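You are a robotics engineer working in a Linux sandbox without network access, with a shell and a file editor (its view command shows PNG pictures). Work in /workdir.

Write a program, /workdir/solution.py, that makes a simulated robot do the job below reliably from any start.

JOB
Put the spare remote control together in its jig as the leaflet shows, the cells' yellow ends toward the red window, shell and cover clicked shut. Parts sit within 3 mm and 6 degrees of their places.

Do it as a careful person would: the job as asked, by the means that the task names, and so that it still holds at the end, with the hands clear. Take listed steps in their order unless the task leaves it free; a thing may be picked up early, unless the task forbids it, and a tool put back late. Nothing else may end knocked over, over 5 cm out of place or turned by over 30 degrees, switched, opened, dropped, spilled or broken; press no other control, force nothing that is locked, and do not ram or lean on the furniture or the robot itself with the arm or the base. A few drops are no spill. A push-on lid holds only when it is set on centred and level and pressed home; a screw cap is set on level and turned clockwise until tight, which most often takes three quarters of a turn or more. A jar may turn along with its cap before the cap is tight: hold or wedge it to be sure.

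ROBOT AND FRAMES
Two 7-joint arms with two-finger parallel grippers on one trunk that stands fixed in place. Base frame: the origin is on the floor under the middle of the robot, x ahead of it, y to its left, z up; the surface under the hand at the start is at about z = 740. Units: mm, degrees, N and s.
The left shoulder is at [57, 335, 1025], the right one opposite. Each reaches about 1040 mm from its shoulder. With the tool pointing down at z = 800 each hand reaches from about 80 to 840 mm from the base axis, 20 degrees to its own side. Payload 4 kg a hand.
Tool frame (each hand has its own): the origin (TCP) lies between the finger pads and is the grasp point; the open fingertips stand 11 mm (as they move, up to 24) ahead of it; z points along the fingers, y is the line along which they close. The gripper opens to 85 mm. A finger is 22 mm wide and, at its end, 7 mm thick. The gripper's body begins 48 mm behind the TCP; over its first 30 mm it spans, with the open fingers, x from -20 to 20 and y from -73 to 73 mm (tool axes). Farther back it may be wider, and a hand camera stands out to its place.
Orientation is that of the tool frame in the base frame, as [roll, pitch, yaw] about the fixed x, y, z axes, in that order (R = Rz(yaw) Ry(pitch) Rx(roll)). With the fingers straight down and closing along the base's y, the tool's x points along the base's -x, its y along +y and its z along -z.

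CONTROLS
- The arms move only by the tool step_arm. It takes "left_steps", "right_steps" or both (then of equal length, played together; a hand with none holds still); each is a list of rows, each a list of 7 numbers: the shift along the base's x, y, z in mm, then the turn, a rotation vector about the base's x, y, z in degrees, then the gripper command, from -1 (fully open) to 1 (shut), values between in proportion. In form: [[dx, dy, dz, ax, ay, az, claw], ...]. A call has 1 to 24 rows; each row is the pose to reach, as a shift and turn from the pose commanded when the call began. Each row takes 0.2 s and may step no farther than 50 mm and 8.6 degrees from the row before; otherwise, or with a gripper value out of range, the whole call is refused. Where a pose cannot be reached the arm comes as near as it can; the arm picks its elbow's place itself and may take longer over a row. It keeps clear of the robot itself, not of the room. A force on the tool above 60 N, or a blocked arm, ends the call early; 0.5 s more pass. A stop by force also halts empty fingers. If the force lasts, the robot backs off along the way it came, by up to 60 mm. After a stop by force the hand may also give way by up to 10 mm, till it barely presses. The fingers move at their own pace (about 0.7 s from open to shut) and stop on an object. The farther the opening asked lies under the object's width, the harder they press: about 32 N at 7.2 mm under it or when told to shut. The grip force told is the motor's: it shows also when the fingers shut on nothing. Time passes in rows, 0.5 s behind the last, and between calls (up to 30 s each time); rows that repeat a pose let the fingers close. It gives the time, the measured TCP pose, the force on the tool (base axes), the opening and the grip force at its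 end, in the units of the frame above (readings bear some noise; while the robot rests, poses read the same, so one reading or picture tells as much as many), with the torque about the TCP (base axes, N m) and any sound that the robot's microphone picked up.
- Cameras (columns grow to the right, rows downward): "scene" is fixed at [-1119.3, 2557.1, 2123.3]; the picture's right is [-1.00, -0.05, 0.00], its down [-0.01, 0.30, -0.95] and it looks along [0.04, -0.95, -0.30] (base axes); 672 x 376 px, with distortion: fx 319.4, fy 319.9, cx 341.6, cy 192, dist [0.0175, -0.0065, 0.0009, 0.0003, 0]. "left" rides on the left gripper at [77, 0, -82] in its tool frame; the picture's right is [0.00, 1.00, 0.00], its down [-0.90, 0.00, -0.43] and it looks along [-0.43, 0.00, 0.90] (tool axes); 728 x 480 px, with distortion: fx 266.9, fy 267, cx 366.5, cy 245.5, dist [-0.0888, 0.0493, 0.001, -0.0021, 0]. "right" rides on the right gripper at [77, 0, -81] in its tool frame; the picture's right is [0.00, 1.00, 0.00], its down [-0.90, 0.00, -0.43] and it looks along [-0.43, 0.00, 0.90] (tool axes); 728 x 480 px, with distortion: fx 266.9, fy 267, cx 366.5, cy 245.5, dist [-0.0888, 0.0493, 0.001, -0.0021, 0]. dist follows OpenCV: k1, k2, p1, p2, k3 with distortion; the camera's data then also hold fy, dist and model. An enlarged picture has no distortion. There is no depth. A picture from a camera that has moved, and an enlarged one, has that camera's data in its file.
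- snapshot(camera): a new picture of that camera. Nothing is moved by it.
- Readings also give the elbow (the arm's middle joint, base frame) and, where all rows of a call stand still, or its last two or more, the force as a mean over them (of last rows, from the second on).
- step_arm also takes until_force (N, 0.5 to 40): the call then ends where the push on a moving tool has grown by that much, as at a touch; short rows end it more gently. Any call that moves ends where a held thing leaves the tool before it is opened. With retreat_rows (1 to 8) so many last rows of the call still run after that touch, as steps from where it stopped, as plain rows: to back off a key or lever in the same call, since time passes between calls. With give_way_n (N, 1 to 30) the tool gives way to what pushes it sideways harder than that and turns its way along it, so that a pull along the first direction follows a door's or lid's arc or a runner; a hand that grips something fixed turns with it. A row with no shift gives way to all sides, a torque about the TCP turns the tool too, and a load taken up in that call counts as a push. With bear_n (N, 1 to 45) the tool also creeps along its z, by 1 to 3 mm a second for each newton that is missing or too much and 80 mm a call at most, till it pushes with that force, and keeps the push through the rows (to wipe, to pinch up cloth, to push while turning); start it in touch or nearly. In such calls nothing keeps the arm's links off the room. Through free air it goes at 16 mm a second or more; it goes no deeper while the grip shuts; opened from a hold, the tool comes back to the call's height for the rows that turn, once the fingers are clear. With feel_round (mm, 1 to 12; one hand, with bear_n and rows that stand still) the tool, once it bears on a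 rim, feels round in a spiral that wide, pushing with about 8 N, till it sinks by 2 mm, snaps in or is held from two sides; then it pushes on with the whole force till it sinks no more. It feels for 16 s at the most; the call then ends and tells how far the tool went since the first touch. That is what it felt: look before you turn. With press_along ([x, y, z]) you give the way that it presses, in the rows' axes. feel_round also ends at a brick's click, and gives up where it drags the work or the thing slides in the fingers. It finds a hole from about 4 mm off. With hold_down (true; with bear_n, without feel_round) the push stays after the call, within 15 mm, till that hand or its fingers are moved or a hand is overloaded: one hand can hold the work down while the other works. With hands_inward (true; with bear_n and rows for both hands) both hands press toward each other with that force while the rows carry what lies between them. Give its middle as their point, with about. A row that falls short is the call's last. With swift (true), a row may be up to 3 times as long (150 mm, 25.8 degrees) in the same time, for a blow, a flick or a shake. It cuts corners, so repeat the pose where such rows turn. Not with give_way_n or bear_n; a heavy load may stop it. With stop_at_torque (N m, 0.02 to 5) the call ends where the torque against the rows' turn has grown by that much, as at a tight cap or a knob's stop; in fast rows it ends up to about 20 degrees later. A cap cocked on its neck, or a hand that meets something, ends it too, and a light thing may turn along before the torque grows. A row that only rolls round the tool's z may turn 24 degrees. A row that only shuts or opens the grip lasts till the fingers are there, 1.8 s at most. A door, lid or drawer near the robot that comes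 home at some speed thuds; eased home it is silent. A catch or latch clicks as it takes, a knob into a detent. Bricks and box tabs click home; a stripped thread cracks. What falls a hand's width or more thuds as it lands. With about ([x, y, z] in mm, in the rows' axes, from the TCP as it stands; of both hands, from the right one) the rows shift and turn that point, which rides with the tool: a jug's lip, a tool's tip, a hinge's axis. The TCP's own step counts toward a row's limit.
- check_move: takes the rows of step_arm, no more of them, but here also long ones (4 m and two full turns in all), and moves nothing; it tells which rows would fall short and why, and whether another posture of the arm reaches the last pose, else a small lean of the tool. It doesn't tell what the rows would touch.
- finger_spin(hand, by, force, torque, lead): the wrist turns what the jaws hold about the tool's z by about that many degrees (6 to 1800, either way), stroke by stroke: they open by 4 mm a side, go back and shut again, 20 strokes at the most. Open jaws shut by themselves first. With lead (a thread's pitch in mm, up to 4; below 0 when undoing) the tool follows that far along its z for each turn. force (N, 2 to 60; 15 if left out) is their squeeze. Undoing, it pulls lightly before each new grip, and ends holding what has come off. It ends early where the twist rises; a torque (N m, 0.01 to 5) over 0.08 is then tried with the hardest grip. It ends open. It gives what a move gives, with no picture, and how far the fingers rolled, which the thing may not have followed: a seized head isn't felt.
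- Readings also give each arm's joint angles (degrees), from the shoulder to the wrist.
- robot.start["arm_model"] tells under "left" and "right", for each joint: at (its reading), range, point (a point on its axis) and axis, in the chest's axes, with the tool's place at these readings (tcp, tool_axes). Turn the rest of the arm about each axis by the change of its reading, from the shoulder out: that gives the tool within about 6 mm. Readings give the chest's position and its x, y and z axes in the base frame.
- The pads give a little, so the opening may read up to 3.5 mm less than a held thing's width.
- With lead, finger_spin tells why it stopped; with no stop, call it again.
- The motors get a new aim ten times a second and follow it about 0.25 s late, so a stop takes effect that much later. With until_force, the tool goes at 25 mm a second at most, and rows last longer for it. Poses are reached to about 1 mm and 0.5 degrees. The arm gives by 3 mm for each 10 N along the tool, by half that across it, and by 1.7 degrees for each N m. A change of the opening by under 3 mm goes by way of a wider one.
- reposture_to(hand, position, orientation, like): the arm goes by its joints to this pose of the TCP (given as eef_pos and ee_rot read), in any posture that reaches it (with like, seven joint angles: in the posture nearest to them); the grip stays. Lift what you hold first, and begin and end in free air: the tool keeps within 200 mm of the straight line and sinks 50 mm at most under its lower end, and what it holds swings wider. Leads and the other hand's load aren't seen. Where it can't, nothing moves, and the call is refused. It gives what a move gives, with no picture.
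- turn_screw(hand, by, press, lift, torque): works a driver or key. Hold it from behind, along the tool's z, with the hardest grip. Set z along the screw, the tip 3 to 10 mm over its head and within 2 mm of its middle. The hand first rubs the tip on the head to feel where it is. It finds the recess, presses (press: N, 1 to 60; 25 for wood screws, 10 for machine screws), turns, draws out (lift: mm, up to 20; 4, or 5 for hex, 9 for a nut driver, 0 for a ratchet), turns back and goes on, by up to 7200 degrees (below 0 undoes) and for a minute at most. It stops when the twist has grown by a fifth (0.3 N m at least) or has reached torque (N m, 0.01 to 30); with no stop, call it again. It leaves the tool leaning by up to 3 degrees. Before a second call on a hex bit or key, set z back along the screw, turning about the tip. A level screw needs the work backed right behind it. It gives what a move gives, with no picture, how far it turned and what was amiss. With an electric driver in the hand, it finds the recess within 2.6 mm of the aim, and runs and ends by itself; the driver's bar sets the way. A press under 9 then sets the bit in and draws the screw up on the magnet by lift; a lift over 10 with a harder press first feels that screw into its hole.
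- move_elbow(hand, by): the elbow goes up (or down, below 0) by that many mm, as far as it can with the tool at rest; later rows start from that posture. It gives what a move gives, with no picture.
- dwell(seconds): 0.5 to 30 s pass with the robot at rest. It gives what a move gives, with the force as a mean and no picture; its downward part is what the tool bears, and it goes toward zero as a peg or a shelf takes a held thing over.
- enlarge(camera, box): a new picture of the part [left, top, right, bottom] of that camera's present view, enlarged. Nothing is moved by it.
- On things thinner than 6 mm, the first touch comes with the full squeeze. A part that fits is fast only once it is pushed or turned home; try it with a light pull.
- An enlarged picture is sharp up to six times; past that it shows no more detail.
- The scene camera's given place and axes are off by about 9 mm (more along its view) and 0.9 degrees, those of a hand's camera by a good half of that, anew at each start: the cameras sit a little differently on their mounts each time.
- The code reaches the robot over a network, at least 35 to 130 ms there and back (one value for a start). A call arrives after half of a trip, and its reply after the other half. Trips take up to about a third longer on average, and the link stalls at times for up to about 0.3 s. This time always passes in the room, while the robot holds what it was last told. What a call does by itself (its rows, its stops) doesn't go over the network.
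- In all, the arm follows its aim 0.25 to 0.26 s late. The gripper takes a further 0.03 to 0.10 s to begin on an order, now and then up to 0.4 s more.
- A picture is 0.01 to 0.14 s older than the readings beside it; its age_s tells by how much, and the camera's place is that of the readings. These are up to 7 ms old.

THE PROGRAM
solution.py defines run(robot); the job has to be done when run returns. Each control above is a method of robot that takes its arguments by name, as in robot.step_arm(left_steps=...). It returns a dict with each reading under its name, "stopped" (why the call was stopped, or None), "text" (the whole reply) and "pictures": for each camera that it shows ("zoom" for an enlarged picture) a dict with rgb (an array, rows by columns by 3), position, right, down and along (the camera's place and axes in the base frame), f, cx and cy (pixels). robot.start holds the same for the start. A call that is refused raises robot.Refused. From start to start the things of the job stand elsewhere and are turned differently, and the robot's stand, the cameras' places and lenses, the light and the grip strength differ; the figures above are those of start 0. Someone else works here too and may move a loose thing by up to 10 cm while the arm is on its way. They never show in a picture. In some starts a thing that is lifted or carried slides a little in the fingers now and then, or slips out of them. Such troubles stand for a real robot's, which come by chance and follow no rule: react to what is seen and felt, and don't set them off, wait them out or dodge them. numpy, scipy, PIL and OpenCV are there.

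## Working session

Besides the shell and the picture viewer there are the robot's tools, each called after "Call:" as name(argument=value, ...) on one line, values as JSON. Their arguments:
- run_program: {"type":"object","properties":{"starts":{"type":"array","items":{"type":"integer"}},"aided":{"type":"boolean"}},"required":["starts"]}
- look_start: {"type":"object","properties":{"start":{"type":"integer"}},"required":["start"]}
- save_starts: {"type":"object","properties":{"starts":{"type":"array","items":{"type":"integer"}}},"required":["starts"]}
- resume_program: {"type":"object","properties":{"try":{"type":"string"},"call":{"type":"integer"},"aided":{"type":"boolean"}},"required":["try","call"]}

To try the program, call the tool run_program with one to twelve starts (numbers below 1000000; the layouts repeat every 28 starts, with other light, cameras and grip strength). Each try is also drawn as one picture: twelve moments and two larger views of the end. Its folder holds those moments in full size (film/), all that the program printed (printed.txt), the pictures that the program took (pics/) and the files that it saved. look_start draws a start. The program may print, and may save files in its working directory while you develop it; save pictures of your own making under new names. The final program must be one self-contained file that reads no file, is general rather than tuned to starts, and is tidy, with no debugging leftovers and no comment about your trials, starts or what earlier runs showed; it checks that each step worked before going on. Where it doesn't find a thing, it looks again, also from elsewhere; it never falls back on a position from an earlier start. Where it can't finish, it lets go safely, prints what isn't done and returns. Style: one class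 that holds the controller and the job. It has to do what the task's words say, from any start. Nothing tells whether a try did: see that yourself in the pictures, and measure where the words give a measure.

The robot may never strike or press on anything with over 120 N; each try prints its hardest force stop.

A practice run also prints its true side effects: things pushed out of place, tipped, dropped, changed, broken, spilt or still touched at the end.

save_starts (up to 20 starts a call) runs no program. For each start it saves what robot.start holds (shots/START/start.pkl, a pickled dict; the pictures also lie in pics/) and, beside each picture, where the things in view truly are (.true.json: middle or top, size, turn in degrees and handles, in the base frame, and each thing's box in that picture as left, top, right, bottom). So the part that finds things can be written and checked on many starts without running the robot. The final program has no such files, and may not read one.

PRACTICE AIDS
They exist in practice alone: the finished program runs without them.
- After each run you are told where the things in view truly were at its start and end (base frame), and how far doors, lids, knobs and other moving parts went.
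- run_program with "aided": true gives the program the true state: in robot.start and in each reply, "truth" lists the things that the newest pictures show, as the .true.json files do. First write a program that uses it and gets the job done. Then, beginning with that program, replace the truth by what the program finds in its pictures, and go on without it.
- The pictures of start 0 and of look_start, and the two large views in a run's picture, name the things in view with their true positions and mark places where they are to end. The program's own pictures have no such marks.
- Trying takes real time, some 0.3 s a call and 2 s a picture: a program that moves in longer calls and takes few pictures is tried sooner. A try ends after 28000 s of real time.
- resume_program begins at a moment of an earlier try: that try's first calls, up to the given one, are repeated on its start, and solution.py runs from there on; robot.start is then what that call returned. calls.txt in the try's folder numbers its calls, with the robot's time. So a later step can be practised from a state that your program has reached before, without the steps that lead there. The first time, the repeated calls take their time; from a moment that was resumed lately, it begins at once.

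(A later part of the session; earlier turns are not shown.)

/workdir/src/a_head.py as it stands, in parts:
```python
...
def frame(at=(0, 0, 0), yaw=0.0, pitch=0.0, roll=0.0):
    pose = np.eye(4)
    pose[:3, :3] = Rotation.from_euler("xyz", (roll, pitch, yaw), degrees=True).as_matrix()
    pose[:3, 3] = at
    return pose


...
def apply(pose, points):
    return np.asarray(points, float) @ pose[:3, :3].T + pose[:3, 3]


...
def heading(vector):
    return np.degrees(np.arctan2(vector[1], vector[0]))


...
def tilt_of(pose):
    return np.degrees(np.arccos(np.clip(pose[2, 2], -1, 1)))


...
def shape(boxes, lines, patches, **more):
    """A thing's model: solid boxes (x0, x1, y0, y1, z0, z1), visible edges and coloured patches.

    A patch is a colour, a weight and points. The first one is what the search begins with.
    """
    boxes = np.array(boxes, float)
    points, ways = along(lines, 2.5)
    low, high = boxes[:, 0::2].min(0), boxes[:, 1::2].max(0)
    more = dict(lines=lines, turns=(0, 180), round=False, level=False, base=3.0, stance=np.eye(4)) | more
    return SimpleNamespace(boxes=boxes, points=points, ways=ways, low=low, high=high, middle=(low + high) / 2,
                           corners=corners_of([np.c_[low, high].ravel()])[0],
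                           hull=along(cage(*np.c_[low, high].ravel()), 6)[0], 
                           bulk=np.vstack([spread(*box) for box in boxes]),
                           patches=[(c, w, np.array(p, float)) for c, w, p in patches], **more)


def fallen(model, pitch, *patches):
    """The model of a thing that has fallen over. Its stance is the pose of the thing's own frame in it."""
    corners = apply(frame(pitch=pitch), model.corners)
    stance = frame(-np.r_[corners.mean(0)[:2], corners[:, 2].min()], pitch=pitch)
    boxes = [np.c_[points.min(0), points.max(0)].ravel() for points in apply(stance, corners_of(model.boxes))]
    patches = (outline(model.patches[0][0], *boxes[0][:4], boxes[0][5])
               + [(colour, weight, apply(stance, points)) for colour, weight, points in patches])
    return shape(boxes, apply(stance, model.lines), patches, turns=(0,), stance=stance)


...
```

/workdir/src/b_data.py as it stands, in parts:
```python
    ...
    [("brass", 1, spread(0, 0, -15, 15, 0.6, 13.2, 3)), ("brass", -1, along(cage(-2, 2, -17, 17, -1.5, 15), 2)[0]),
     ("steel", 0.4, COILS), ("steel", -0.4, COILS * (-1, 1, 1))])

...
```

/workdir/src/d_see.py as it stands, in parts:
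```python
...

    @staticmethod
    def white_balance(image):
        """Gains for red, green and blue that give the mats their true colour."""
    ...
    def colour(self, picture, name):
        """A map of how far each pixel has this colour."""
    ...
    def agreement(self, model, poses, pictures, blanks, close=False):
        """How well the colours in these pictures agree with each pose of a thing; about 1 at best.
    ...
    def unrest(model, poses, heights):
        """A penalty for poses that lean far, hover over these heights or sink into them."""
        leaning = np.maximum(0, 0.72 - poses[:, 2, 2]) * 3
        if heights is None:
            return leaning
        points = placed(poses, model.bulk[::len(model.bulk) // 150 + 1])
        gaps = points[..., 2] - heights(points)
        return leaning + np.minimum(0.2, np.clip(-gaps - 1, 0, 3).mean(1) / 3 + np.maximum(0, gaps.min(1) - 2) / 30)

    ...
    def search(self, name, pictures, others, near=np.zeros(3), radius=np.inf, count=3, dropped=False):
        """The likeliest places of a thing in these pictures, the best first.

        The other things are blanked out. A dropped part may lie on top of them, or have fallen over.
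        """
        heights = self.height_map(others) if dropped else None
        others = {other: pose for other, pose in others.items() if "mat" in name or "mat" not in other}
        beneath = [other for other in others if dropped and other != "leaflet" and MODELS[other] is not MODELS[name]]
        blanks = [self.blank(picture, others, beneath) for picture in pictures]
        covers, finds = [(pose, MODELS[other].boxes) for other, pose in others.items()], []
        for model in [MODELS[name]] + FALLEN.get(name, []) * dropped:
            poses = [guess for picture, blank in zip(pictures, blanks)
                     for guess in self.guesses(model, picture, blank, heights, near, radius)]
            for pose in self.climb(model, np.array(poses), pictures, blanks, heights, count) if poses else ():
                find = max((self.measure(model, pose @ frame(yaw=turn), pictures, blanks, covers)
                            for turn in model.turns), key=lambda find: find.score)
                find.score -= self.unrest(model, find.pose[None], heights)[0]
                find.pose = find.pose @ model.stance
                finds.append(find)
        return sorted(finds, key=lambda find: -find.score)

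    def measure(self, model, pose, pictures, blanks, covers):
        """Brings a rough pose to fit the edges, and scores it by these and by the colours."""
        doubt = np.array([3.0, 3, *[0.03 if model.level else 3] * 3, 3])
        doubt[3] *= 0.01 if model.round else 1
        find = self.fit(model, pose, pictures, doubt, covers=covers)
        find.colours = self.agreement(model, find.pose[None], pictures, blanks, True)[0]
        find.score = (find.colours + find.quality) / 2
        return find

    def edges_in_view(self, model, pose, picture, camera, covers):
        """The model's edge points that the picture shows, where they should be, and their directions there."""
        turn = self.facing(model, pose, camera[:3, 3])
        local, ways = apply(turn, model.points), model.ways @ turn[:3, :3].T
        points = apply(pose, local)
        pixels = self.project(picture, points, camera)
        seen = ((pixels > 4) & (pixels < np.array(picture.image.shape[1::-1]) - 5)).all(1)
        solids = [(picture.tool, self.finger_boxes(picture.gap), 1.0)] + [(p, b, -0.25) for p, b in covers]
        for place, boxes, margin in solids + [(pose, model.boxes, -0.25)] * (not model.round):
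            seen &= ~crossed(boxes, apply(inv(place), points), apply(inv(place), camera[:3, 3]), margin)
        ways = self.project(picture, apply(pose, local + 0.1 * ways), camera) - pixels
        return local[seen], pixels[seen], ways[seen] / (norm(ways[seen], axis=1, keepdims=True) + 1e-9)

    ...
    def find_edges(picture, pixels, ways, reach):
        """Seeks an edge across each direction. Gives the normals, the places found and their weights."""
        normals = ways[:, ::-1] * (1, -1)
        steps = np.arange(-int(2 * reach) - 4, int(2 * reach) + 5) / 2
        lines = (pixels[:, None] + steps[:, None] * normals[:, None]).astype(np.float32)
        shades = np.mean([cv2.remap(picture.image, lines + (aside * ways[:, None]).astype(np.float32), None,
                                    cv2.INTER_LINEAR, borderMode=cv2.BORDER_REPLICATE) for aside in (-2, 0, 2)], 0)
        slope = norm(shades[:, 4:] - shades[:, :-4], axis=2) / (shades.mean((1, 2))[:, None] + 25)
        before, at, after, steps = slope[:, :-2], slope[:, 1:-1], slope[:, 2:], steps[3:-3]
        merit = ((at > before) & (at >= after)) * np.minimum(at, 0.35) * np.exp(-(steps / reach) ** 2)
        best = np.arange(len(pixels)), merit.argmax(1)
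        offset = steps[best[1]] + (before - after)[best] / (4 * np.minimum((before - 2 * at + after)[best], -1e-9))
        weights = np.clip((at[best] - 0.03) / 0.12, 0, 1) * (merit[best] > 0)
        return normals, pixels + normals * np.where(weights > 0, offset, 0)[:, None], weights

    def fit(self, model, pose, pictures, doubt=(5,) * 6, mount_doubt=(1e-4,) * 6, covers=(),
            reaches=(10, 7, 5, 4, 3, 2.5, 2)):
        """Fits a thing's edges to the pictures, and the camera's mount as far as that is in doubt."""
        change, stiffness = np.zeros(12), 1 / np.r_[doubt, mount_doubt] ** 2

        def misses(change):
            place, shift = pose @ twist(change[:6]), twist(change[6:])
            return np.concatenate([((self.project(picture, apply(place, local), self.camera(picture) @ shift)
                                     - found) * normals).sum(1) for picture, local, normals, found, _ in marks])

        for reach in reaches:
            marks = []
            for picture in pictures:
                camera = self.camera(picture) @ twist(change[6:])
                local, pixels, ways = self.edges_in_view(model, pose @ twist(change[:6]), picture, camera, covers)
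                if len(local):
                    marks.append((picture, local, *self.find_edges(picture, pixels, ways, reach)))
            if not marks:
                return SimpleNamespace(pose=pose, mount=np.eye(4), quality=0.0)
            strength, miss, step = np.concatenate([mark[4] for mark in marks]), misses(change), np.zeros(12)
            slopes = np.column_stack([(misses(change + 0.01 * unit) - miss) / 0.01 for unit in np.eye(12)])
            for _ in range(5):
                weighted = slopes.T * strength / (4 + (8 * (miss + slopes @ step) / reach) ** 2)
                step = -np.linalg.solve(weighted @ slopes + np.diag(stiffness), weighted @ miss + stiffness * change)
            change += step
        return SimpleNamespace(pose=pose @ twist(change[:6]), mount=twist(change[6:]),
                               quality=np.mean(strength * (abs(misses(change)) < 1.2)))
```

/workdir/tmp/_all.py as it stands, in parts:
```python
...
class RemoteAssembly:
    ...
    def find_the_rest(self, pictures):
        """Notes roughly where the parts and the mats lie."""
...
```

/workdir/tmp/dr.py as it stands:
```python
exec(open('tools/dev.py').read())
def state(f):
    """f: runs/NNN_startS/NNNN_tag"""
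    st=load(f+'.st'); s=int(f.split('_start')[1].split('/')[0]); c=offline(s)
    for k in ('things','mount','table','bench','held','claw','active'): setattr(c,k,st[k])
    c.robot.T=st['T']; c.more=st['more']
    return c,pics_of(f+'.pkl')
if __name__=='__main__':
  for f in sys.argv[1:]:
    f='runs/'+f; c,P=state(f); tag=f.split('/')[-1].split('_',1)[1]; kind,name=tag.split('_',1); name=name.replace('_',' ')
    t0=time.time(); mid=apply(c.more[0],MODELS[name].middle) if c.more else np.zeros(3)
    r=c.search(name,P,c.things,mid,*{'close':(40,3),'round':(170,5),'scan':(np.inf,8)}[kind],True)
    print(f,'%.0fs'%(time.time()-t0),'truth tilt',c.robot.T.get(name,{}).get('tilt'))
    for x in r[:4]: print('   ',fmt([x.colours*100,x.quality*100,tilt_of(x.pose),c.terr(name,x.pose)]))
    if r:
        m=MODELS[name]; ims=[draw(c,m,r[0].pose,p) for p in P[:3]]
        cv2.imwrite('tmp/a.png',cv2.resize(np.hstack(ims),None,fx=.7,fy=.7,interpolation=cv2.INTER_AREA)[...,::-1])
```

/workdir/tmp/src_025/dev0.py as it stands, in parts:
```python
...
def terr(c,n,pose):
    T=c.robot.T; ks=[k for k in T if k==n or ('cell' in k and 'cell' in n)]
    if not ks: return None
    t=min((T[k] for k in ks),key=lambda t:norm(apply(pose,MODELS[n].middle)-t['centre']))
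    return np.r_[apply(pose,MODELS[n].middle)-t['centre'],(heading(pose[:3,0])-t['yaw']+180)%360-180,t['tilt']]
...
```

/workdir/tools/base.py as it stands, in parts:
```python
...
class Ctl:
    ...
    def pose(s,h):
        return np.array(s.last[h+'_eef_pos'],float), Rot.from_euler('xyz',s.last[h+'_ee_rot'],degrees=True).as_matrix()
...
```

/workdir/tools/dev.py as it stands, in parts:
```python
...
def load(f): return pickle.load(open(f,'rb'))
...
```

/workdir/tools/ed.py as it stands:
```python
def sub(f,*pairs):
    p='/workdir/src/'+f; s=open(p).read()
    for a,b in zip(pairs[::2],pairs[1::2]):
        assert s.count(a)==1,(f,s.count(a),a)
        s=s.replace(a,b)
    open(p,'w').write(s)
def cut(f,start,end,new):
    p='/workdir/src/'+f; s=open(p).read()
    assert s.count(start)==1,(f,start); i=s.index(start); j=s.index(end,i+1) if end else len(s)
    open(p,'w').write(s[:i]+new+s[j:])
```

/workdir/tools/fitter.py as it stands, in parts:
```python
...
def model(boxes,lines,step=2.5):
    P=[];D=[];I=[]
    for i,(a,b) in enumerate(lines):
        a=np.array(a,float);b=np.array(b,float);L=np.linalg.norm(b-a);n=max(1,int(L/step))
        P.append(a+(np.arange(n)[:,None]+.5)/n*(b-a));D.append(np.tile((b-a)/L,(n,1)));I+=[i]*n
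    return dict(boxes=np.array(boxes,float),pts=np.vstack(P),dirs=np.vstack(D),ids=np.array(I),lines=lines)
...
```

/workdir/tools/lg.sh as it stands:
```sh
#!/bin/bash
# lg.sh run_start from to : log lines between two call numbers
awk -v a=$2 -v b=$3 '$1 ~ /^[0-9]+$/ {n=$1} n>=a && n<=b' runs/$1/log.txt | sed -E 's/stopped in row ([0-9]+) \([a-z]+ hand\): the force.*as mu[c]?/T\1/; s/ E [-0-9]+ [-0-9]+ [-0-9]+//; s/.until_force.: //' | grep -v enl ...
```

```bash
cd /workdir; cat > tmp/mv.py <<'EOF'
import sys,glob,pickle,numpy as np
for run in sys.argv[1:]:
    last={}
    for f in sorted(glob.glob(f'runs/{run}/*.st')):
        T=pickle.load(open(f,'rb'))['T']; out=[]
        for n,t in T.items():
            v=np.r_[t['centre'],t['yaw'],t['tilt']]
            if n in last and abs(v-last[n]).max()>1.5 and n.replace(' ','_') not in f and 'cell' not in n: out.append(f'{n} {(v-last[n]).astype(int)}')
            last[n]=v
        if out: print(f[5:-3],*out)
EOF
python3 tmp/mv.py '025_start39' 025_start35 025_start36 025_start37 025_start38 025_start40 025_start41 025_start42| cut -c1-200; tools/lg.sh 025_start39 240 254
```

```text
025_start39/0306_held_window back shell [-4 -1 25  0  9] cover [-1  1  1  2  2] battery mat [-4  0 20  1 10]
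025_start39/0320_close_window back shell [  8 -12 -25  15  -8] cover [ 6 -5 -1  0 -2] battery mat [  8   2 -20  -2 -10]
025_start37/0366_close_back_shell window [ 1  3  0  0 16]
025_start41/0598_close_first_cell spring [  0   0   0 -55   0]
025_start41/0670_held_first_cell spring [  -2   -1    1 -125    1]
025_start41/0717_held_first_cell spring [  1  -1  -1 166  -1]
025_start41/0766_held_first_cell spring [  0  -1   0 194   0]
025_start41/0862_held_first_cell spring [   0    1    0 -360    0]
025_start42/0404_set_board front shell [2 0 0 0 0]
025_start42/0699_held_first_cell spring [  -2    0    0 -176   -2]
025_start42/0733_close_first_cell spring [ 2 -1  1 -7  3]
025_start42/0763_held_first_cell spring [ -1   1  -2 128  -2]
025_start42/0797_held_first_cell spring [  -1    0    1 -125    0]
025_start42/0844_held_first_cell spring [ 2  0 -1 94  0]
025_start42/0896_held_first_cell spring [  1   1   1 -93   0]
025_start42/1044_held_first_cell spring [ -2   0  -1 126   0]
## seen window [1.0 0.83 0.9 [-0.5 -0.3 -0.8 180.0 0.0]]
## plan window right 0.0 4.8 20.8 True 0.0
241 t524 repo r 0 P 657.9 -159.1 810.9 R -179.9 0.0 0.1 g 85.0 F 1 -1 0 J 16 55 0 63 -1 62 -15  
242 t525 step r 1 P 655.1 -147.3 815.9 R 179.0 -0.3 1.9 g 20.9 F 0 0 -0 J 18 54 1 63 0 63 -16  
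## hover window [-0.3 -0.4 0.1 0.3 -0.8 -0.1] 0.75
244 t528 step r 9 P 656.1 -148.7 780.6 R 179.0 -0.2 1.9 g 20.9 F 1 0 0 J 18 57 1 64 0 59 -16 {6} 
245 t529 step r 3 P 656.1 -148.7 780.8 R 179.0 -0.3 1.9 g 20.9 F 1 1 0 J 18 57 1 64 0 59 -16  
## miss [0.3 0.8 -0.2] 63.9
246 t530 step r 3 P 656.1 -147.4 779.7 R 179.0 -0.3 1.9 g 20.9 F 0 -0 0 J 18 57 1 64 0 59 -16  
## miss [0.3 -0.5 0.9] 63.7
247 t531 step r 3 P 656.0 -147.4 782.2 R 179.0 -0.3 1.9 g 20.9 F -1 -0 0 J 18 57 1 64 0 59 -16  
## miss [0.4 -0.5 -1.6] 63.7
248 t532 step r 3 P 656.0 -147.2 779.7 R 179.0 -0.2 1.9 g 20.9 F -0 -0 0 J 18 57 1 64 0 59 -16  
249 t534 step r 3 P 655.7 -147.3 780.0 R 179.0 -0.2 1.9 g 7.7 F 0 -0 0 J 18 57 1 64 0 59 -16  
250 t536 step r 5 P 655.7 -147.3 780.0 R 179.0 -0.2 1.9 g 4.9 F 0 -0 0 J 18 57 1 64 0 59 -16  
## grip window [-0.6 -0.6 0.6 -0.1 -0.1 0.1] 4.9
251 t537 step r 4 P 656.4 -147.1 816.2 R 179.0 -0.3 1.9 g 0.1 F 0 0 0 J 18 55 1 62 0 63 -16  
## SETBACK window it slipped from the fingers
252 t538 step r 2 P 655.6 -146.8 816.4 R 179.0 -0.2 1.9 g 0.1 F 0 -0 1 J 18 55 1 62 0 63 -16  stopped in row 1 (right hand): the held thing left the tool; the comma
## SETBACK window stopped in row 1 (right hand): the held thing left the tool; the commanded pose is now the measured one
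253 t539 step r 2 P 655.6 -146.8 816.2 R 179.0 -0.2 1.9 g 0.1 F 1 -0 1 J 18 55 1 62 0 63 -16  
254 t540 step r 4 P 655.2 -146.7 851.5 R 179.0 -0.3 1.9 g 0.1 F 1 -0 2 J 18 52 1 60 0 67 -16  
```

```bash
cd /workdir; export OMP_NUM_THREADS=1; cat > tmp/e.py <<'EOF'
exec(open('tools/ed.py').read())
sub('a_head.py','''    more = dict(lines=lines, turns=(0, 180), round=False, level=False, base=3.0, stance=np.eye(4)) | more
''','''    more = dict(lines=lines, turns=(0, 180), round=False, level=False, base=3.0, stance=np.eye(4), tint=None) | more
''','''turns=(0,), stance=stance)''','''turns=(0,), stance=stance, tint=model.tint)''',
'''    A patch is a colour, a weight and points. The first one is what the search begins with.
''','''    A patch is a colour, a weight and points. The first one is what the search begins with.
    Given a tint, the edges are sought in that colour alone, as they would be mistaken for their shadows.
''','''[0], 
''','''[0],
''')
sub('b_data.py','''COILS * (-1, 1, 1))])''','''COILS * (-1, 1, 1))], tint="brass")''')
sub('d_see.py','''    @staticmethod
    def find_edges(picture, pixels, ways, reach):''','''    def find_edges(self, picture, pixels, ways, reach, tint=None):''',
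'''        shades = np.mean([cv2.remap(picture.image, lines +''','''        image = np.dstack([40 * cv2.blur(self.colour(picture, tint), (3, 3))] * 2) if tint else picture.image
        shades = np.mean([cv2.remap(image, lines +''',
'''self.find_edges(picture, pixels, ways, reach)))''','''self.find_edges(picture, pixels, ways, reach, model.tint)))''')
cut('d_see.py','''                find = max((self.measure(''','''                find.pose = find.pose @ model.stance''','''                starts = [(pose @ frame(yaw=turn), 3.0) for turn in model.turns]
                if tilt_of(pose) < 25 and norm(model.high - model.low) < 45:    # a small thing's lean is hard to see
                    level = frame(apply(pose, model.middle), heading(pose[:3, 0])) @ frame(-model.middle)
                    starts += [(level @ frame(yaw=turn), 0.1) for turn in model.turns]
                find = max((self.measure(model, *start, pictures, blanks, covers, heights) for start in starts),
                           key=lambda find: find.score)
''')
cut('d_see.py','''    def measure(''','''    def edges_in_view''','''    def measure(self, model, pose, tipping, pictures, blanks, covers, heights):
        """Brings a rough pose to fit the edges, and scores it by these and by the colours."""
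        doubt = np.array([3.0, 3, *[(3, tipping, tipping), (0.03,) * 3][model.level], 3])
        doubt[3] *= 0.01 if model.round else 1
        find = self.fit(model, pose, pictures, doubt, covers=covers)
        find.colours = self.agreement(model, find.pose[None], pictures, blanks, True)[0]
        find.score = (find.colours + find.quality) / 2 - self.unrest(model, find.pose[None], heights)[0] - tipping / 60
        return find

''')
EOF
python3 tmp/e.py; time python3 tmp/bm.py spring close,round '02?' all | grep -v '^out'; python3 tmp/c.py 025_start37/0576_close_spring 020_start28/0292_close_spring 025_start38/0370_close_spring 025_start42/0586_close_spring
```

```text
ok   020_start28/0292_close_spring          d   1 tilt  0   2s T 0.66(0.87/0.45)  F 0.46(0.69/0.32) [-0.0 1.0 6.0 0.0] t17
ok   020_start28/0314_close_spring          d   1 tilt  0   5s T 0.72(1.07/0.37)  F 0.30(0.36/0.30) [4.0 -0.0 -3.0 110.0] t90
ok   020_start30/0314_close_spring          d   1 tilt  0   2s T 0.71(1.05/0.39)  F 0.30(0.41/0.28) [7.0 -9.0 2.0 1.0] t24
ok   020_start32/0337_close_spring          d   0 tilt  0   2s T 0.71(1.05/0.38)  F -
ok   025_start37/0498_close_spring          d   2 tilt  0   2s T 0.77(1.08/0.47)  F -
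ok   025_start37/0576_close_spring          d   2 tilt 90   5s T 0.64(0.94/0.44)  F 0.42(0.69/0.32) [1.0 -2.0 5.0 51.0] t45
ok   025_start38/0370_close_spring          d   2 tilt  0   4s T 0.78(1.03/0.53)  F 0.40(0.55/0.35) [1.0 1.0 -3.0 -9.0] t70
ok   025_start38/0399_close_spring          d   1 tilt  0   5s T 0.79(1.08/0.51)  F 0.40(0.64/0.27) [-1.0 -1.0 -1.0 4.0] t127
ok   025_start40/0374_close_spring          d   0 tilt  0   2s T 0.81(1.15/0.47)  F -
ok   025_start41/0372_close_spring          d   2 tilt  0   5s T 0.79(1.12/0.47)  F 0.45(0.71/0.31) [0.0 0.0 -3.0 1.0] t132
ok   025_start41/0393_close_spring          d  42 tilt  0   5s T 0.79(1.05/0.54)  F 0.27(0.40/0.24) [-2.0 -2.0 0.0 -2.0] t46
ok   025_start41/0473_close_spring          d  64 tilt  0   6s T 0.95(1.21/0.68)  F 0.28(0.38/0.19) [59.0 -55.0 7.0 2.0] t90
ok   025_start41/0482_close_spring          d  61 tilt  0   6s T 0.86(1.09/0.64)  F 0.33(0.47/0.31) [-1.0 -0.0 -5.0 -179.0] t118
ok   025_start41/0490_close_spring          d  62 tilt  0   6s T 0.94(1.19/0.70)  F 0.01(0.00/0.03) [84.0 52.0 31.0 49.0] t90
ok   025_start41/0507_close_spring          d   2 tilt  0   7s T 0.84(1.21/0.46)  F 0.38(0.58/0.29) [0.0 2.0 1.0 3.0] t125
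ok   025_start42/0568_close_spring          d   2 tilt  0   6s T 0.73(1.03/0.44)  F 0.41(0.73/0.25) [0.0 -2.0 4.0 2.0] t36
ok   025_start42/0586_close_spring          d   1 tilt  0   6s T 0.62(0.93/0.41)  F 0.46(0.70/0.29) [-1.0 -4.0 3.0 -1.0] t0
ok   025_start37/0530_round_spring          d 121 tilt 90   7s T 0.70(0.81/0.59)  F 0.52(0.58/0.46) [-29.0 -79.0 17.0 -124.0] t0
ok   025_start41/0411_round_spring          d  42 tilt  0   6s T 0.74(0.62/0.91)  F 0.36(0.53/0.31) [62.0 -51.0 10.0 -90.0] t35
ok   025_start41/0464_round_spring          d  78 tilt  0   7s T 0.68(0.66/0.70)  F 0.46(0.57/0.36) [57.0 -52.0 12.0 -62.0] t0
spring {'ok  ': 20, 'RANK': 0, 'MISS': 0, 'out ': 27} true min [0.62 0.64 0.66 0.71] false max [0.3  0.31 0.34 0.34]
025_start37/0576_close_spring [64.1 94.4 43.74 83.0 [0.5 -0.4 0.9 78.1 90.0]]
025_start37/0576_close_spring [59.7 90.0 35.29 90.0 [0.3 -0.3 1.2 171.3 90.0]]
025_start37/0576_close_spring [42.7 53.6 43.86 82.9 [0.6 -0.6 2.8 -86.0 90.0]]
025_start37/0576_close_spring [41.6 53.7 45.13 99.8 [0.4 -0.8 3.0 -132.9 90.0]]
020_start28/0292_close_spring [68.0 89.2 47.07 0.0 [-1.1 -0.1 0.5 0.2 0.0]]
020_start28/0292_close_spring [63.0 81.1 45.14 0.0 [-0.4 0.9 0.5 -0.1 0.0]]
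020_start28/0292_close_spring [34.6 60.4 23.46 46.5 [0.1 -2.6 -2.9 1.6 0.0]]
020_start28/0292_close_spring [24.0 39.7 21.28 47.4 [-1.1 -2.0 -4.3 -178.6 0.0]]
025_start38/0370_close_spring [77.7 102.8 53.00 0.0 [-1.8 -0.9 1.5 0.7 0.0]]
025_start38/0370_close_spring [73.0 100.0 46.31 0.0 [-1.3 -0.9 1.2 1.6 0.0]]
025_start38/0370_close_spring [39.9 54.7 35.06 69.6 [0.9 0.7 -3.0 -8.6 0.0]]
025_start38/0370_close_spring [36.5 46.3 36.68 70.0 [0.1 0.6 -5.1 -179.2 0.0]]
025_start42/0586_close_spring [61.8 92.5 41.02 6.4 [0.7 -1.7 2.4 0.3 0.0]]
025_start42/0586_close_spring [45.8 69.6 29.22 0.0 [-0.9 -4.0 2.8 -1.1 0.0]]
025_start42/0586_close_spring [40.3 47.1 43.49 133.9 [2.4 -1.0 -2.4 -179.1 0.0]]
025_start42/0586_close_spring [37.8 50.2 35.41 47.1 [0.5 0.1 0.2 5.3 0.0]]
real	1m55.783s
user	3m47.471s
sys	0m1.056s
```

View /workdir/tmp/a.png

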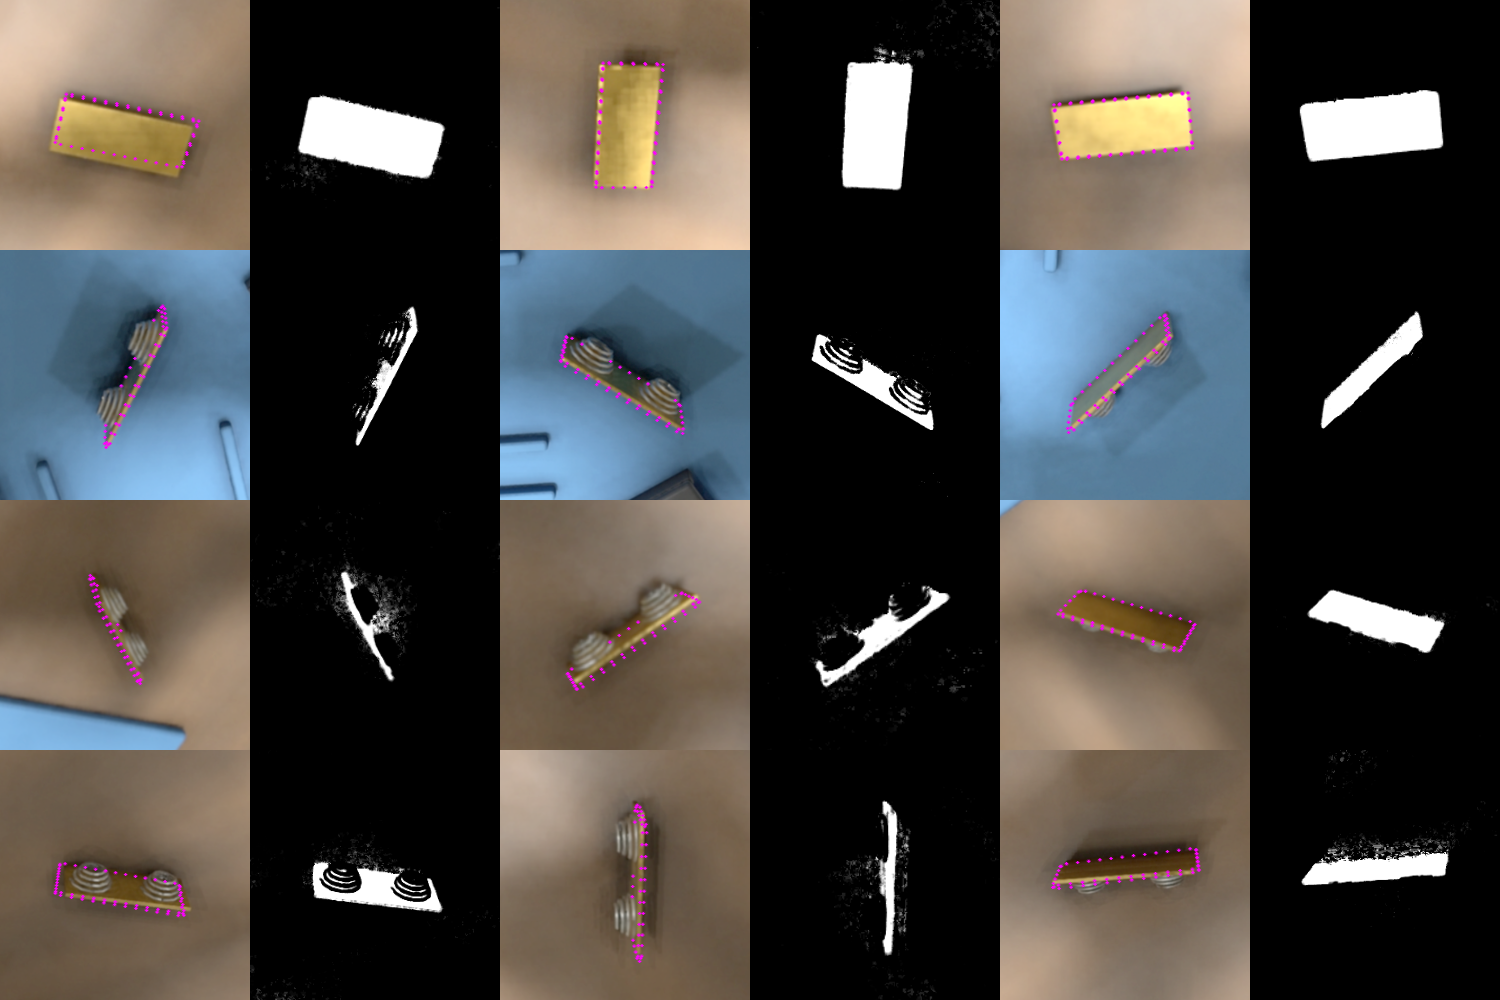

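```bash
cd /workdir; export OMP_NUM_THREADS=1; cat > tmp/e.py <<'EOF'
exec(open('tools/ed.py').read())
cut('d_see.py','''                starts = [(pose @ frame(yaw=turn), 3.0)''','''                finds.append(find)''','''                find = max((self.measure(model, pose @ frame(yaw=turn), pictures, blanks, covers, heights)
                            for turn in model.turns), key=lambda find: find.score)
''')
cut('d_see.py','''    def measure(''','''    def edges_in_view''','''    def measure(self, model, pose, pictures, blanks, covers, heights):
        """Brings a rough pose to fit the edges, and scores it by these and by the colours."""
        doubt = np.array([3.0, 3, *[0.03 if model.level else 3] * 3, 3])
        doubt[3] *= 0.01 if model.round else 1
        find = self.fit(model, pose, pictures, doubt, covers=covers)
        colours = self.agreement(model, find.pose[None], pictures, blanks, True)[0]
        score = (colours + find.quality) / 2 - self.unrest(model, find.pose[None], heights)[0]
        return SimpleNamespace(model=model, pose=find.pose @ model.stance, score=score,
                               colours=colours, quality=find.quality)

''')
EOF
python3 tmp/e.py; (time python3 tmp/bm.py spring,cell,board,keypad,shell,cover close,round '02?') > tmp/bm.out 2>&1; cat tmp/bm.out
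```

```text
MISS 020_start28/0292_close_spring          d   1 tilt  0   2s T -                F 0.55(0.86/0.23) [-1.0 2.0 1.0 1.0] t14
RANK 020_start28/0314_close_spring          d   1 tilt  0   5s T 0.67(0.90/0.45)  F 0.71(1.07/0.36) [-1.0 -0.0 1.0 1.0] t8
MISS 025_start38/0370_close_spring          d   2 tilt  0   5s T -                F 0.76(1.04/0.48) [-2.0 -1.0 2.0 2.0] t8
MISS 025_start42/0568_close_spring          d   2 tilt  0   4s T -                F 0.67(0.97/0.37) [1.0 -1.0 1.0 -0.0] t8
ok   025_start41/0411_round_spring          d  42 tilt  0   5s T 0.75(0.65/0.84)  F 0.70(0.61/0.82) [1.0 2.0 2.0 -1.0] t15
out  025_start38/0476_close_first_cell      d 284 tilt 26   2s T -                F 0.89(0.91/0.87) [158.0 235.0 43.0 -165.0] t1
MISS 020_start31/0228_round_board           d   0 tilt  0   4s T -                F 0.77(0.80/0.73) [-0.0 0.0 4.0 -1.0] t1
out  025_start42/0295_close_keypad          d  94 tilt  2   5s T -                F 0.68(1.07/0.30) [121.0 -5.0 17.0 3.0] t39
out  025_start42/0304_close_keypad          d 139 tilt  0   5s T -                F 0.72(1.15/0.31) [131.0 -24.0 18.0 -178.0] t3
out  025_start42/0313_close_keypad          d 134 tilt  0   5s T -                F 0.71(1.09/0.33) [159.0 -24.0 20.0 -179.0] t39
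out  025_start37/0091_close_front_shell     d  69 tilt 12   6s T -                F 0.89(1.15/0.64) [-0.0 -11.0 -1.0 -180.0] t12
out  025_start40/0121_close_front_shell     d  78 tilt  7   6s T -                F 1.01(1.22/0.80) [0.0 7.0 -0.0 -180.0] t7
out  025_start41/0087_close_front_shell     d  74 tilt 31   6s T -                F 0.83(1.08/0.57) [2.0 -12.0 -0.0 180.0] t31
out  025_start41/0111_close_front_shell     d 100 tilt 31   6s T -                F 0.63(0.96/0.34) [5.0 -69.0 -3.0 180.0] t17
out  025_start41/0119_close_front_shell     d  77 tilt 31   6s T -                F 0.88(1.14/0.61) [0.0 6.0 0.0 180.0] t31
out  025_start42/0109_close_front_shell     d 119 tilt 31   6s T -                F 0.76(1.12/0.41) [1.0 -47.0 -3.0 180.0] t23
out  025_start42/0134_close_front_shell     d  74 tilt 31   6s T -                F 0.78(1.14/0.44) [-1.0 -10.0 -3.0 180.0] t23
ok   025_start41/0095_round_front_shell     d  74 tilt 31  11s T 0.81(0.99/0.65)  F 0.78(1.00/0.57) [1.0 6.0 -3.0 180.0] t31
MISS 025_start42/0097_round_front_shell     d  68 tilt 31   9s T -                F 0.82(1.02/0.64) [-2.0 1.0 -4.0 0.0] t22
spring {'ok  ': 16, 'RANK': 1, 'MISS': 3, 'out ': 27} true min [0.67 0.67 0.69 0.71] false max [0.35 0.55 0.67 0.76]
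first cell {'ok  ': 22, 'RANK': 0, 'MISS': 0, 'out ': 4} true min [0.57 0.73 0.75 0.76] false max [0.18 0.55 0.89]
second cell {'ok  ': 12, 'RANK': 0, 'MISS': 0, 'out ': 0} true min [0.75 0.76 0.77 0.78] false max []
board {'ok  ': 25, 'RANK': 0, 'MISS': 1, 'out ': 0} true min [0.77 0.82 0.84 0.84] false max []
keypad {'ok  ': 32, 'RANK': 0, 'MISS': 0, 'out ': 3} true min [0.95 0.97 0.97 0.98] false max [0.68 0.71 0.72]
front shell {'ok  ': 46, 'RANK': 0, 'MISS': 1, 'out ': 7} true min [0.86 0.91 0.91 0.93] false max [0.83 0.88 0.89 1.01]
back shell {'ok  ': 21, 'RANK': 0, 'MISS': 0, 'out ': 3} true min [0.69 0.7  0.72 0.72] false max [0.44 0.49 0.5 ]
cover {'ok  ': 16, 'RANK': 0, 'MISS': 0, 'out ': 0} true min [0.93 0.94 0.94 0.96] false max []

real	8m8.556s
user	15m50.096s
sys	0m11.570s
```

```bash
cd /workdir; export OMP_NUM_THREADS=1; cat > tmp/e.py <<'EOF'
exec(open('tools/ed.py').read())
sub('d_see.py','''lean far, hover''','''lean, hover''','''        leaning = np.maximum(0, 0.72 - poses[:, 2, 2]) * 3
''','''        leaning = np.interp(np.degrees(np.arccos(poses[:, 2, 2].clip(-1, 1))), (0, 10, 44, 70), (0, 0.06, 0.06, 1))
''')
EOF
python3 tmp/e.py; (time python3 tmp/bm.py spring,first_cell close,round '02?' all) 2>&1 | grep -v '^out.*F 0.[0-4]'
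```

```text
MISS 020_start28/0292_close_spring          d   1 tilt  0   2s T -                F 0.54(0.88/0.32) [-1.0 2.0 1.0 -0.0] t10
ok   020_start28/0314_close_spring          d   1 tilt  0   5s T 0.82(1.16/0.49)  F 0.31(0.38/0.31) [4.0 -0.0 -3.0 163.0] t91
ok   020_start30/0314_close_spring          d   1 tilt  0   2s T 0.70(1.05/0.37)  F 0.26(0.25/0.32) [1.0 -7.0 -5.0 -2.0] t3
ok   020_start32/0337_close_spring          d   0 tilt  0   2s T 0.71(1.02/0.41)  F -
ok   025_start37/0498_close_spring          d   2 tilt  0   2s T 0.71(1.00/0.45)  F -
ok   025_start37/0576_close_spring          d   2 tilt 90   5s T 0.62(0.92/0.38)  F 0.45(0.60/0.31) [2.0 -5.0 4.0 60.0] t2
MISS 025_start38/0370_close_spring          d   2 tilt  0   4s T -                F 0.72(1.06/0.49) [-2.0 -1.0 2.0 1.0] t11
ok   025_start38/0399_close_spring          d   1 tilt  0   5s T 0.79(1.08/0.52)  F 0.42(0.73/0.24) [-2.0 -1.0 5.0 0.0] t26
ok   025_start40/0374_close_spring          d   0 tilt  0   2s T 0.82(1.15/0.49)  F 0.47(0.86/0.19) [2.0 -0.0 5.0 2.0] t9
ok   025_start41/0372_close_spring          d   2 tilt  0   5s T 0.80(1.13/0.48)  F 0.46(0.72/0.34) [0.0 0.0 -3.0 0.0] t132
ok   025_start41/0393_close_spring          d  42 tilt  0   4s T 0.80(1.05/0.55)  F 0.57(0.93/0.35) [-0.0 2.0 2.0 -1.0] t15
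ok   025_start41/0473_close_spring          d  64 tilt  0   5s T 0.96(1.22/0.72)  F 0.26(0.59/0.06) [81.0 -61.0 48.0 -72.0] t32
ok   025_start41/0482_close_spring          d  61 tilt  0   4s T 0.86(1.09/0.64)  F 0.33(0.49/0.30) [-1.0 -1.0 -3.0 -176.0] t132
ok   025_start41/0490_close_spring          d  62 tilt  0   4s T 0.94(1.19/0.70)  F 0.06(0.08/0.04) [79.0 45.0 37.0 38.0] t90
ok   025_start41/0507_close_spring          d   2 tilt  0   4s T 0.87(1.22/0.55)  F 0.67(1.01/0.47) [1.0 1.0 4.0 -1.0] t24
ok   025_start42/0568_close_spring          d   2 tilt  0   5s T 0.73(1.07/0.41)  F 0.48(0.68/0.30) [4.0 4.0 1.0 0.0] t1
ok   025_start42/0586_close_spring          d   1 tilt  0   5s T 0.68(0.95/0.45)  F 0.46(0.61/0.42) [1.0 -0.0 -1.0 1.0] t133
ok   025_start37/0530_round_spring          d 121 tilt 90   6s T 0.68(0.82/0.56)  F 0.45(0.39/0.63) [-26.0 -79.0 23.0 -125.0] t29
ok   025_start41/0411_round_spring          d  42 tilt  0   5s T 0.75(0.61/0.90)  F 0.28(0.48/0.23) [61.0 -61.0 13.0 -134.0] t105
ok   025_start41/0464_round_spring          d  78 tilt  0   5s T 0.67(0.66/0.72)  F 0.31(0.36/0.29) [61.0 -63.0 7.0 -80.0] t93
ok   020_start28/0350_close_first_cell      d   1 tilt  0   2s T 0.88(0.94/0.82)  F 0.48(0.21/0.74) [-1.0 -0.0 1.0 -180.0] t0
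ok   020_start30/0350_close_first_cell      d   1 tilt 11   2s T 0.84(0.89/0.79)  F 0.49(0.43/0.57) [-15.0 -3.0 0.0 -180.0] t2
ok   020_start32/0373_close_first_cell      d   1 tilt 11   2s T 0.75(0.88/0.63)  F 0.46(0.46/0.47) [-15.0 -1.0 -1.0 179.0] t0
ok   025_start38/0437_close_first_cell      d   3 tilt 26   2s T 0.75(0.88/0.63)  F 0.39(0.21/0.57) [0.0 1.0 0.0 180.0] t0
out  025_start38/0476_close_first_cell      d 284 tilt 26   2s T -                F 0.88(0.91/0.85) [158.0 235.0 43.0 -165.0] t1
ok   025_start40/0417_close_first_cell      d   2 tilt  0   2s T 0.85(0.86/0.84)  F 0.52(0.22/0.82) [-1.0 0.0 0.0 -179.0] t0
ok   025_start41/0543_close_first_cell      d   2 tilt  0   2s T 0.78(0.88/0.69)  F 0.46(0.44/0.49) [-15.0 -3.0 -0.0 179.0] t1
out  025_start41/0556_close_first_cell      d  75 tilt  0   1s T -                F 0.55(0.30/0.80) [1.0 -0.0 0.0 -180.0] t0
ok   025_start41/0574_close_first_cell      d   0 tilt  0   2s T 0.83(0.89/0.79)  F 0.47(0.46/0.52) [-4.0 -14.0 -1.0 180.0] t2
ok   025_start41/0598_close_first_cell      d  71 tilt  0   2s T 0.86(0.85/0.86)  F 0.48(0.53/0.56) [-2.0 1.0 9.0 -4.0] t24
ok   025_start41/0606_close_first_cell      d   2 tilt  0   2s T 0.87(0.84/0.91)  F 0.40(0.34/0.48) [-47.0 -46.0 40.0 -170.0] t1
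ok   025_start41/0632_close_first_cell      d   6 tilt  0   2s T 0.90(0.93/0.86)  F 0.51(0.47/0.58) [0.0 15.0 0.0 179.0] t1
ok   025_start41/0729_close_first_cell      d   0 tilt  0   2s T 0.84(0.90/0.79)  F 0.48(0.22/0.75) [-0.0 0.0 -0.0 179.0] t0
ok   025_start41/0822_close_first_cell      d   1 tilt  0   2s T 0.88(0.91/0.86)  F 0.52(0.46/0.58) [-0.0 16.0 -1.0 -180.0] t1
ok   025_start42/0627_close_first_cell      d   2 tilt 11   2s T 0.83(0.89/0.77)  F 0.49(0.47/0.52) [6.0 14.0 1.0 -180.0] t0
ok   025_start42/0647_close_first_cell      d  59 tilt 11   2s T 0.73(0.77/0.69)  F 0.47(0.31/0.63) [0.0 2.0 0.0 179.0] t0
ok   025_start42/0665_close_first_cell      d   2 tilt 11   2s T 0.76(0.94/0.59)  F 0.39(0.23/0.55) [0.0 1.0 1.0 179.0] t0
ok   025_start42/0733_close_first_cell      d   1 tilt 11   2s T 0.61(0.71/0.66)  F -
ok   025_start42/0751_close_first_cell      d   1 tilt 11   2s T 0.73(0.78/0.84)  F -
ok   025_start42/0856_close_first_cell      d   2 tilt 11   2s T 0.84(0.91/0.78)  F 0.49(0.48/0.51) [-0.0 15.0 -0.0 -179.0] t1
ok   025_start42/0959_close_first_cell      d   1 tilt 11   2s T 0.86(0.91/0.83)  F 0.49(0.46/0.54) [-1.0 15.0 -0.0 -179.0] t1
out  025_start38/0468_round_first_cell      d 344 tilt 26   2s T -                F 0.89(0.90/0.88) [158.0 235.0 43.0 -166.0] t0
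ok   025_start41/0565_round_first_cell      d  75 tilt  0   2s T 0.81(0.84/0.82)  F 0.45(0.40/0.62) [-4.0 -14.0 -2.0 -179.0] t0
ok   025_start42/0656_round_first_cell      d  59 tilt 11   2s T 0.90(0.87/0.94)  F 0.53(0.22/0.84) [0.0 1.0 1.0 179.0] t0
ok   025_start42/0742_round_first_cell      d   1 tilt 11   2s T 0.73(0.80/0.79)  F -
spring {'ok  ': 18, 'RANK': 0, 'MISS': 2, 'out ': 27} true min [0.62 0.68 0.7  0.71] false max [0.32 0.33 0.54 0.72]
first cell {'ok  ': 22, 'RANK': 0, 'MISS': 0, 'out ': 4} true min [0.61 0.73 0.73 0.75] false max [0.23 0.55 0.88]

real	2m3.943s
user	4m3.695s
sys	0m1.422s
```

```bash
cd /workdir; export OMP_NUM_THREADS=1; cat > tmp/sv2.py <<'EOF'
exec(open('tmp/dr.py').read().split("if __name__")[0])
from multiprocessing import Pool
cv2.setNumThreads(1)
def one(f):
    t0=time.time(); c,P=state(f); D=f.rsplit('/',1)[0]; o=D[5:]
    j=c.search('jig',P,{}); o+=f' jig {j[0].colours:.2f} {fmt(c.terr("jig",j[0].pose))}'
    l=c.search('leaflet',P,{'jig':j[0].pose},j[0].pose[:3,3],300); o+=f' leaflet {fmt(c.terr("leaflet",l[0].pose))}'
    st=load(sorted(glob.glob(D+'/*_close_*.st'))[0]); c.mount=st['mount']; c.things={'jig':st['things']['jig'],'leaflet':l[0].pose}
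    T=dict(st['T']); T.update(c.robot.T); c.robot.T=T
    S=c.search; last={}
    def search(n,*a,**k): last[n]=S(n,*a,**k); return last[n]
    c.search=search
    for p in P: p.maps={}
    c.find_the_rest(P)
    for n in list(MODELS)[2:]:
        if n not in c.things: o+=f'\n    {n} none'; continue
        e=c.terr(n,c.things[n])
        if e is None: continue
        dy=(e[3]+90)%180-90 if n in('window','cover') else e[3]
        bad=norm(e[:3])>6.5 or abs(dy)>4
        if bad or n=='spring': o+=f'\n  {"BAD" if bad else "   "} {n} {fmt(e)} '+' '.join(f'{x.score:.2f}({x.colours:.2f}):{norm(c.terr(n,x.pose)[:2]):.0f}' for x in last[n][:4])
    return o+' %.0fs'%(time.time()-t0)
if __name__=='__main__':
    with Pool(2) as p:
        for o in p.imap(one,[f[:-3] for g in sys.argv[1:] for f in sorted(glob.glob(f'runs/{g}/*_survey.st'))]): print(o,flush=True)
EOF
time python3 tmp/sv2.py '020_*' '025_*'
```

```text
020_start28 jig 0.73 [-1.1 -3.4 -0.0 -0.2 0.0] leaflet [3.8 3.1 3.8 -0.4 0.0]
      spring [-1.2 -1.0 0.0 -0.3 0.0] 0.65(0.66):2 0.62(0.59):2 0.62(0.55):2 0.38(0.06):513 86s
020_start30 jig 0.75 [-5.1 -1.1 -0.0 0.1 0.0] leaflet [-5.1 3.1 3.8 -0.0 0.0]
      spring [-1.7 -1.5 -0.7 0.5 0.0] 0.69(0.65):2 0.63(0.56):2 0.50(0.01):384 0.49(0.01):380 81s
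020_start31 jig 0.46 [0.1 -1.8 -0.0 0.1 0.0] leaflet [-0.2 6.6 3.8 0.2 0.0]
  BAD board [0.2 1.1 1.0 179.6 6.0] 0.91(0.99):1 0.90(0.99):1 0.58(0.69):34
  BAD spring [-246.8 269.3 1.6 28.7 0.0] 0.47(0.24):365 0.47(0.17):365 0.40(0.06):473 0.39(0.34):334 94s
020_start32 jig 0.83 [2.8 -1.1 -0.0 0.1 0.0] leaflet [7.3 -4.2 3.8 0.1 0.0]
      spring [2.5 3.5 3.4 1.4 0.0] 0.57(0.59):4 0.53(0.55):6 0.36(0.44):221 0.34(0.41):213 90s
020_start33 jig 0.77 [4.5 0.6 0.0 -1.4 0.0] leaflet [11.1 1.6 3.8 -1.2 0.0]
      spring [-2.5 2.4 -1.1 0.3 0.0] 0.61(0.57):3 0.35(0.13):304 0.30(0.11):348 0.18(-0.00):282 79s
020_start34 jig 0.47 [7.6 1.8 -0.0 -0.5 0.0] leaflet [6.2 -1.7 3.8 -0.3 0.0]
      spring [0.1 -0.8 1.2 0.6 0.0] 0.70(0.74):1 0.62(0.55):3 0.33(0.10):8 0.01(-0.00):186 80s
025_start35 jig 0.91 [-2.7 -7.5 -0.0 -0.1 0.0] leaflet [4.6 -3.7 3.8 -1.9 0.0]
  BAD spring [-271.6 90.8 6.1 -17.0 0.0] 0.26(0.17):286 0.24(0.13):289 0.21(0.14):296 0.18(-0.01):573 78s
025_start36 jig 0.69 [-3.8 2.6 0.0 -0.3 0.0] leaflet [2.1 6.0 3.8 0.1 0.0]
      spring [0.1 -0.2 0.5 0.3 0.0] 0.42(0.45):0 0.41(0.48):1 0.36(0.37):1 0.31(0.00):271 78s
025_start37 jig 0.73 [0.2 -1.8 -0.0 -0.4 0.0] leaflet [1.6 0.5 3.8 1.0 0.0]
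      spring [-1.9 -0.1 -1.5 -2.2 0.0] 0.51(0.54):2 0.34(0.12):6 0.26(0.04):430 0.20(0.03):428 79s
025_start38 jig 0.51 [-3.2 3.3 -0.0 0.0 0.0] leaflet [-1.6 3.5 3.8 0.4 0.0]
  BAD spring [-496.1 161.1 7.2 135.2 0.0] 0.50(0.53):522 0.49(0.45):510 0.46(0.40):557 0.39(0.27):514 80s
025_start39 jig 0.69 [0.9 -1.6 0.0 -1.5 0.0] leaflet [6.4 -1.1 3.8 -0.1 0.0]
  BAD spring [-0.5 -1.0 -7.6 177.7 0.0] 0.64(0.58):1 0.62(0.58):0 0.38(0.22):308 0.23(0.17):368 78s
025_start40 jig 0.63 [-0.6 6.8 -0.0 1.6 0.0] leaflet [4.1 0.5 3.8 -0.6 0.0]
      spring [2.9 -4.2 -3.6 -0.2 0.0] 0.37(0.44):5 0.36(0.39):458 0.34(0.05):368 0.24(0.26):5 81s
025_start41 jig 0.76 [2.0 6.7 -0.0 -0.4 0.0] leaflet [3.8 2.2 3.8 0.2 0.0]
  BAD spring [22.2 637.6 3.9 66.4 0.0] 0.64(0.55):638 0.62(0.30):657 0.53(0.25):637 0.51(0.16):638 78s
025_start42 jig 0.94 [-0.3 -2.3 -0.0 -0.0 0.0] leaflet [2.3 -0.8 3.8 -0.2 0.0]
  BAD window [-1.4 -1.9 -0.2 173.6 0.0] 0.69(0.64):2 0.69(0.64):2
  BAD spring [-345.2 688.5 -4.5 -45.1 0.0] 0.56(0.49):770 0.55(0.52):723 0.53(0.37):724 0.51(0.39):726 78s
real	9m33.401s
user	18m47.671s
sys	0m1.316s
```

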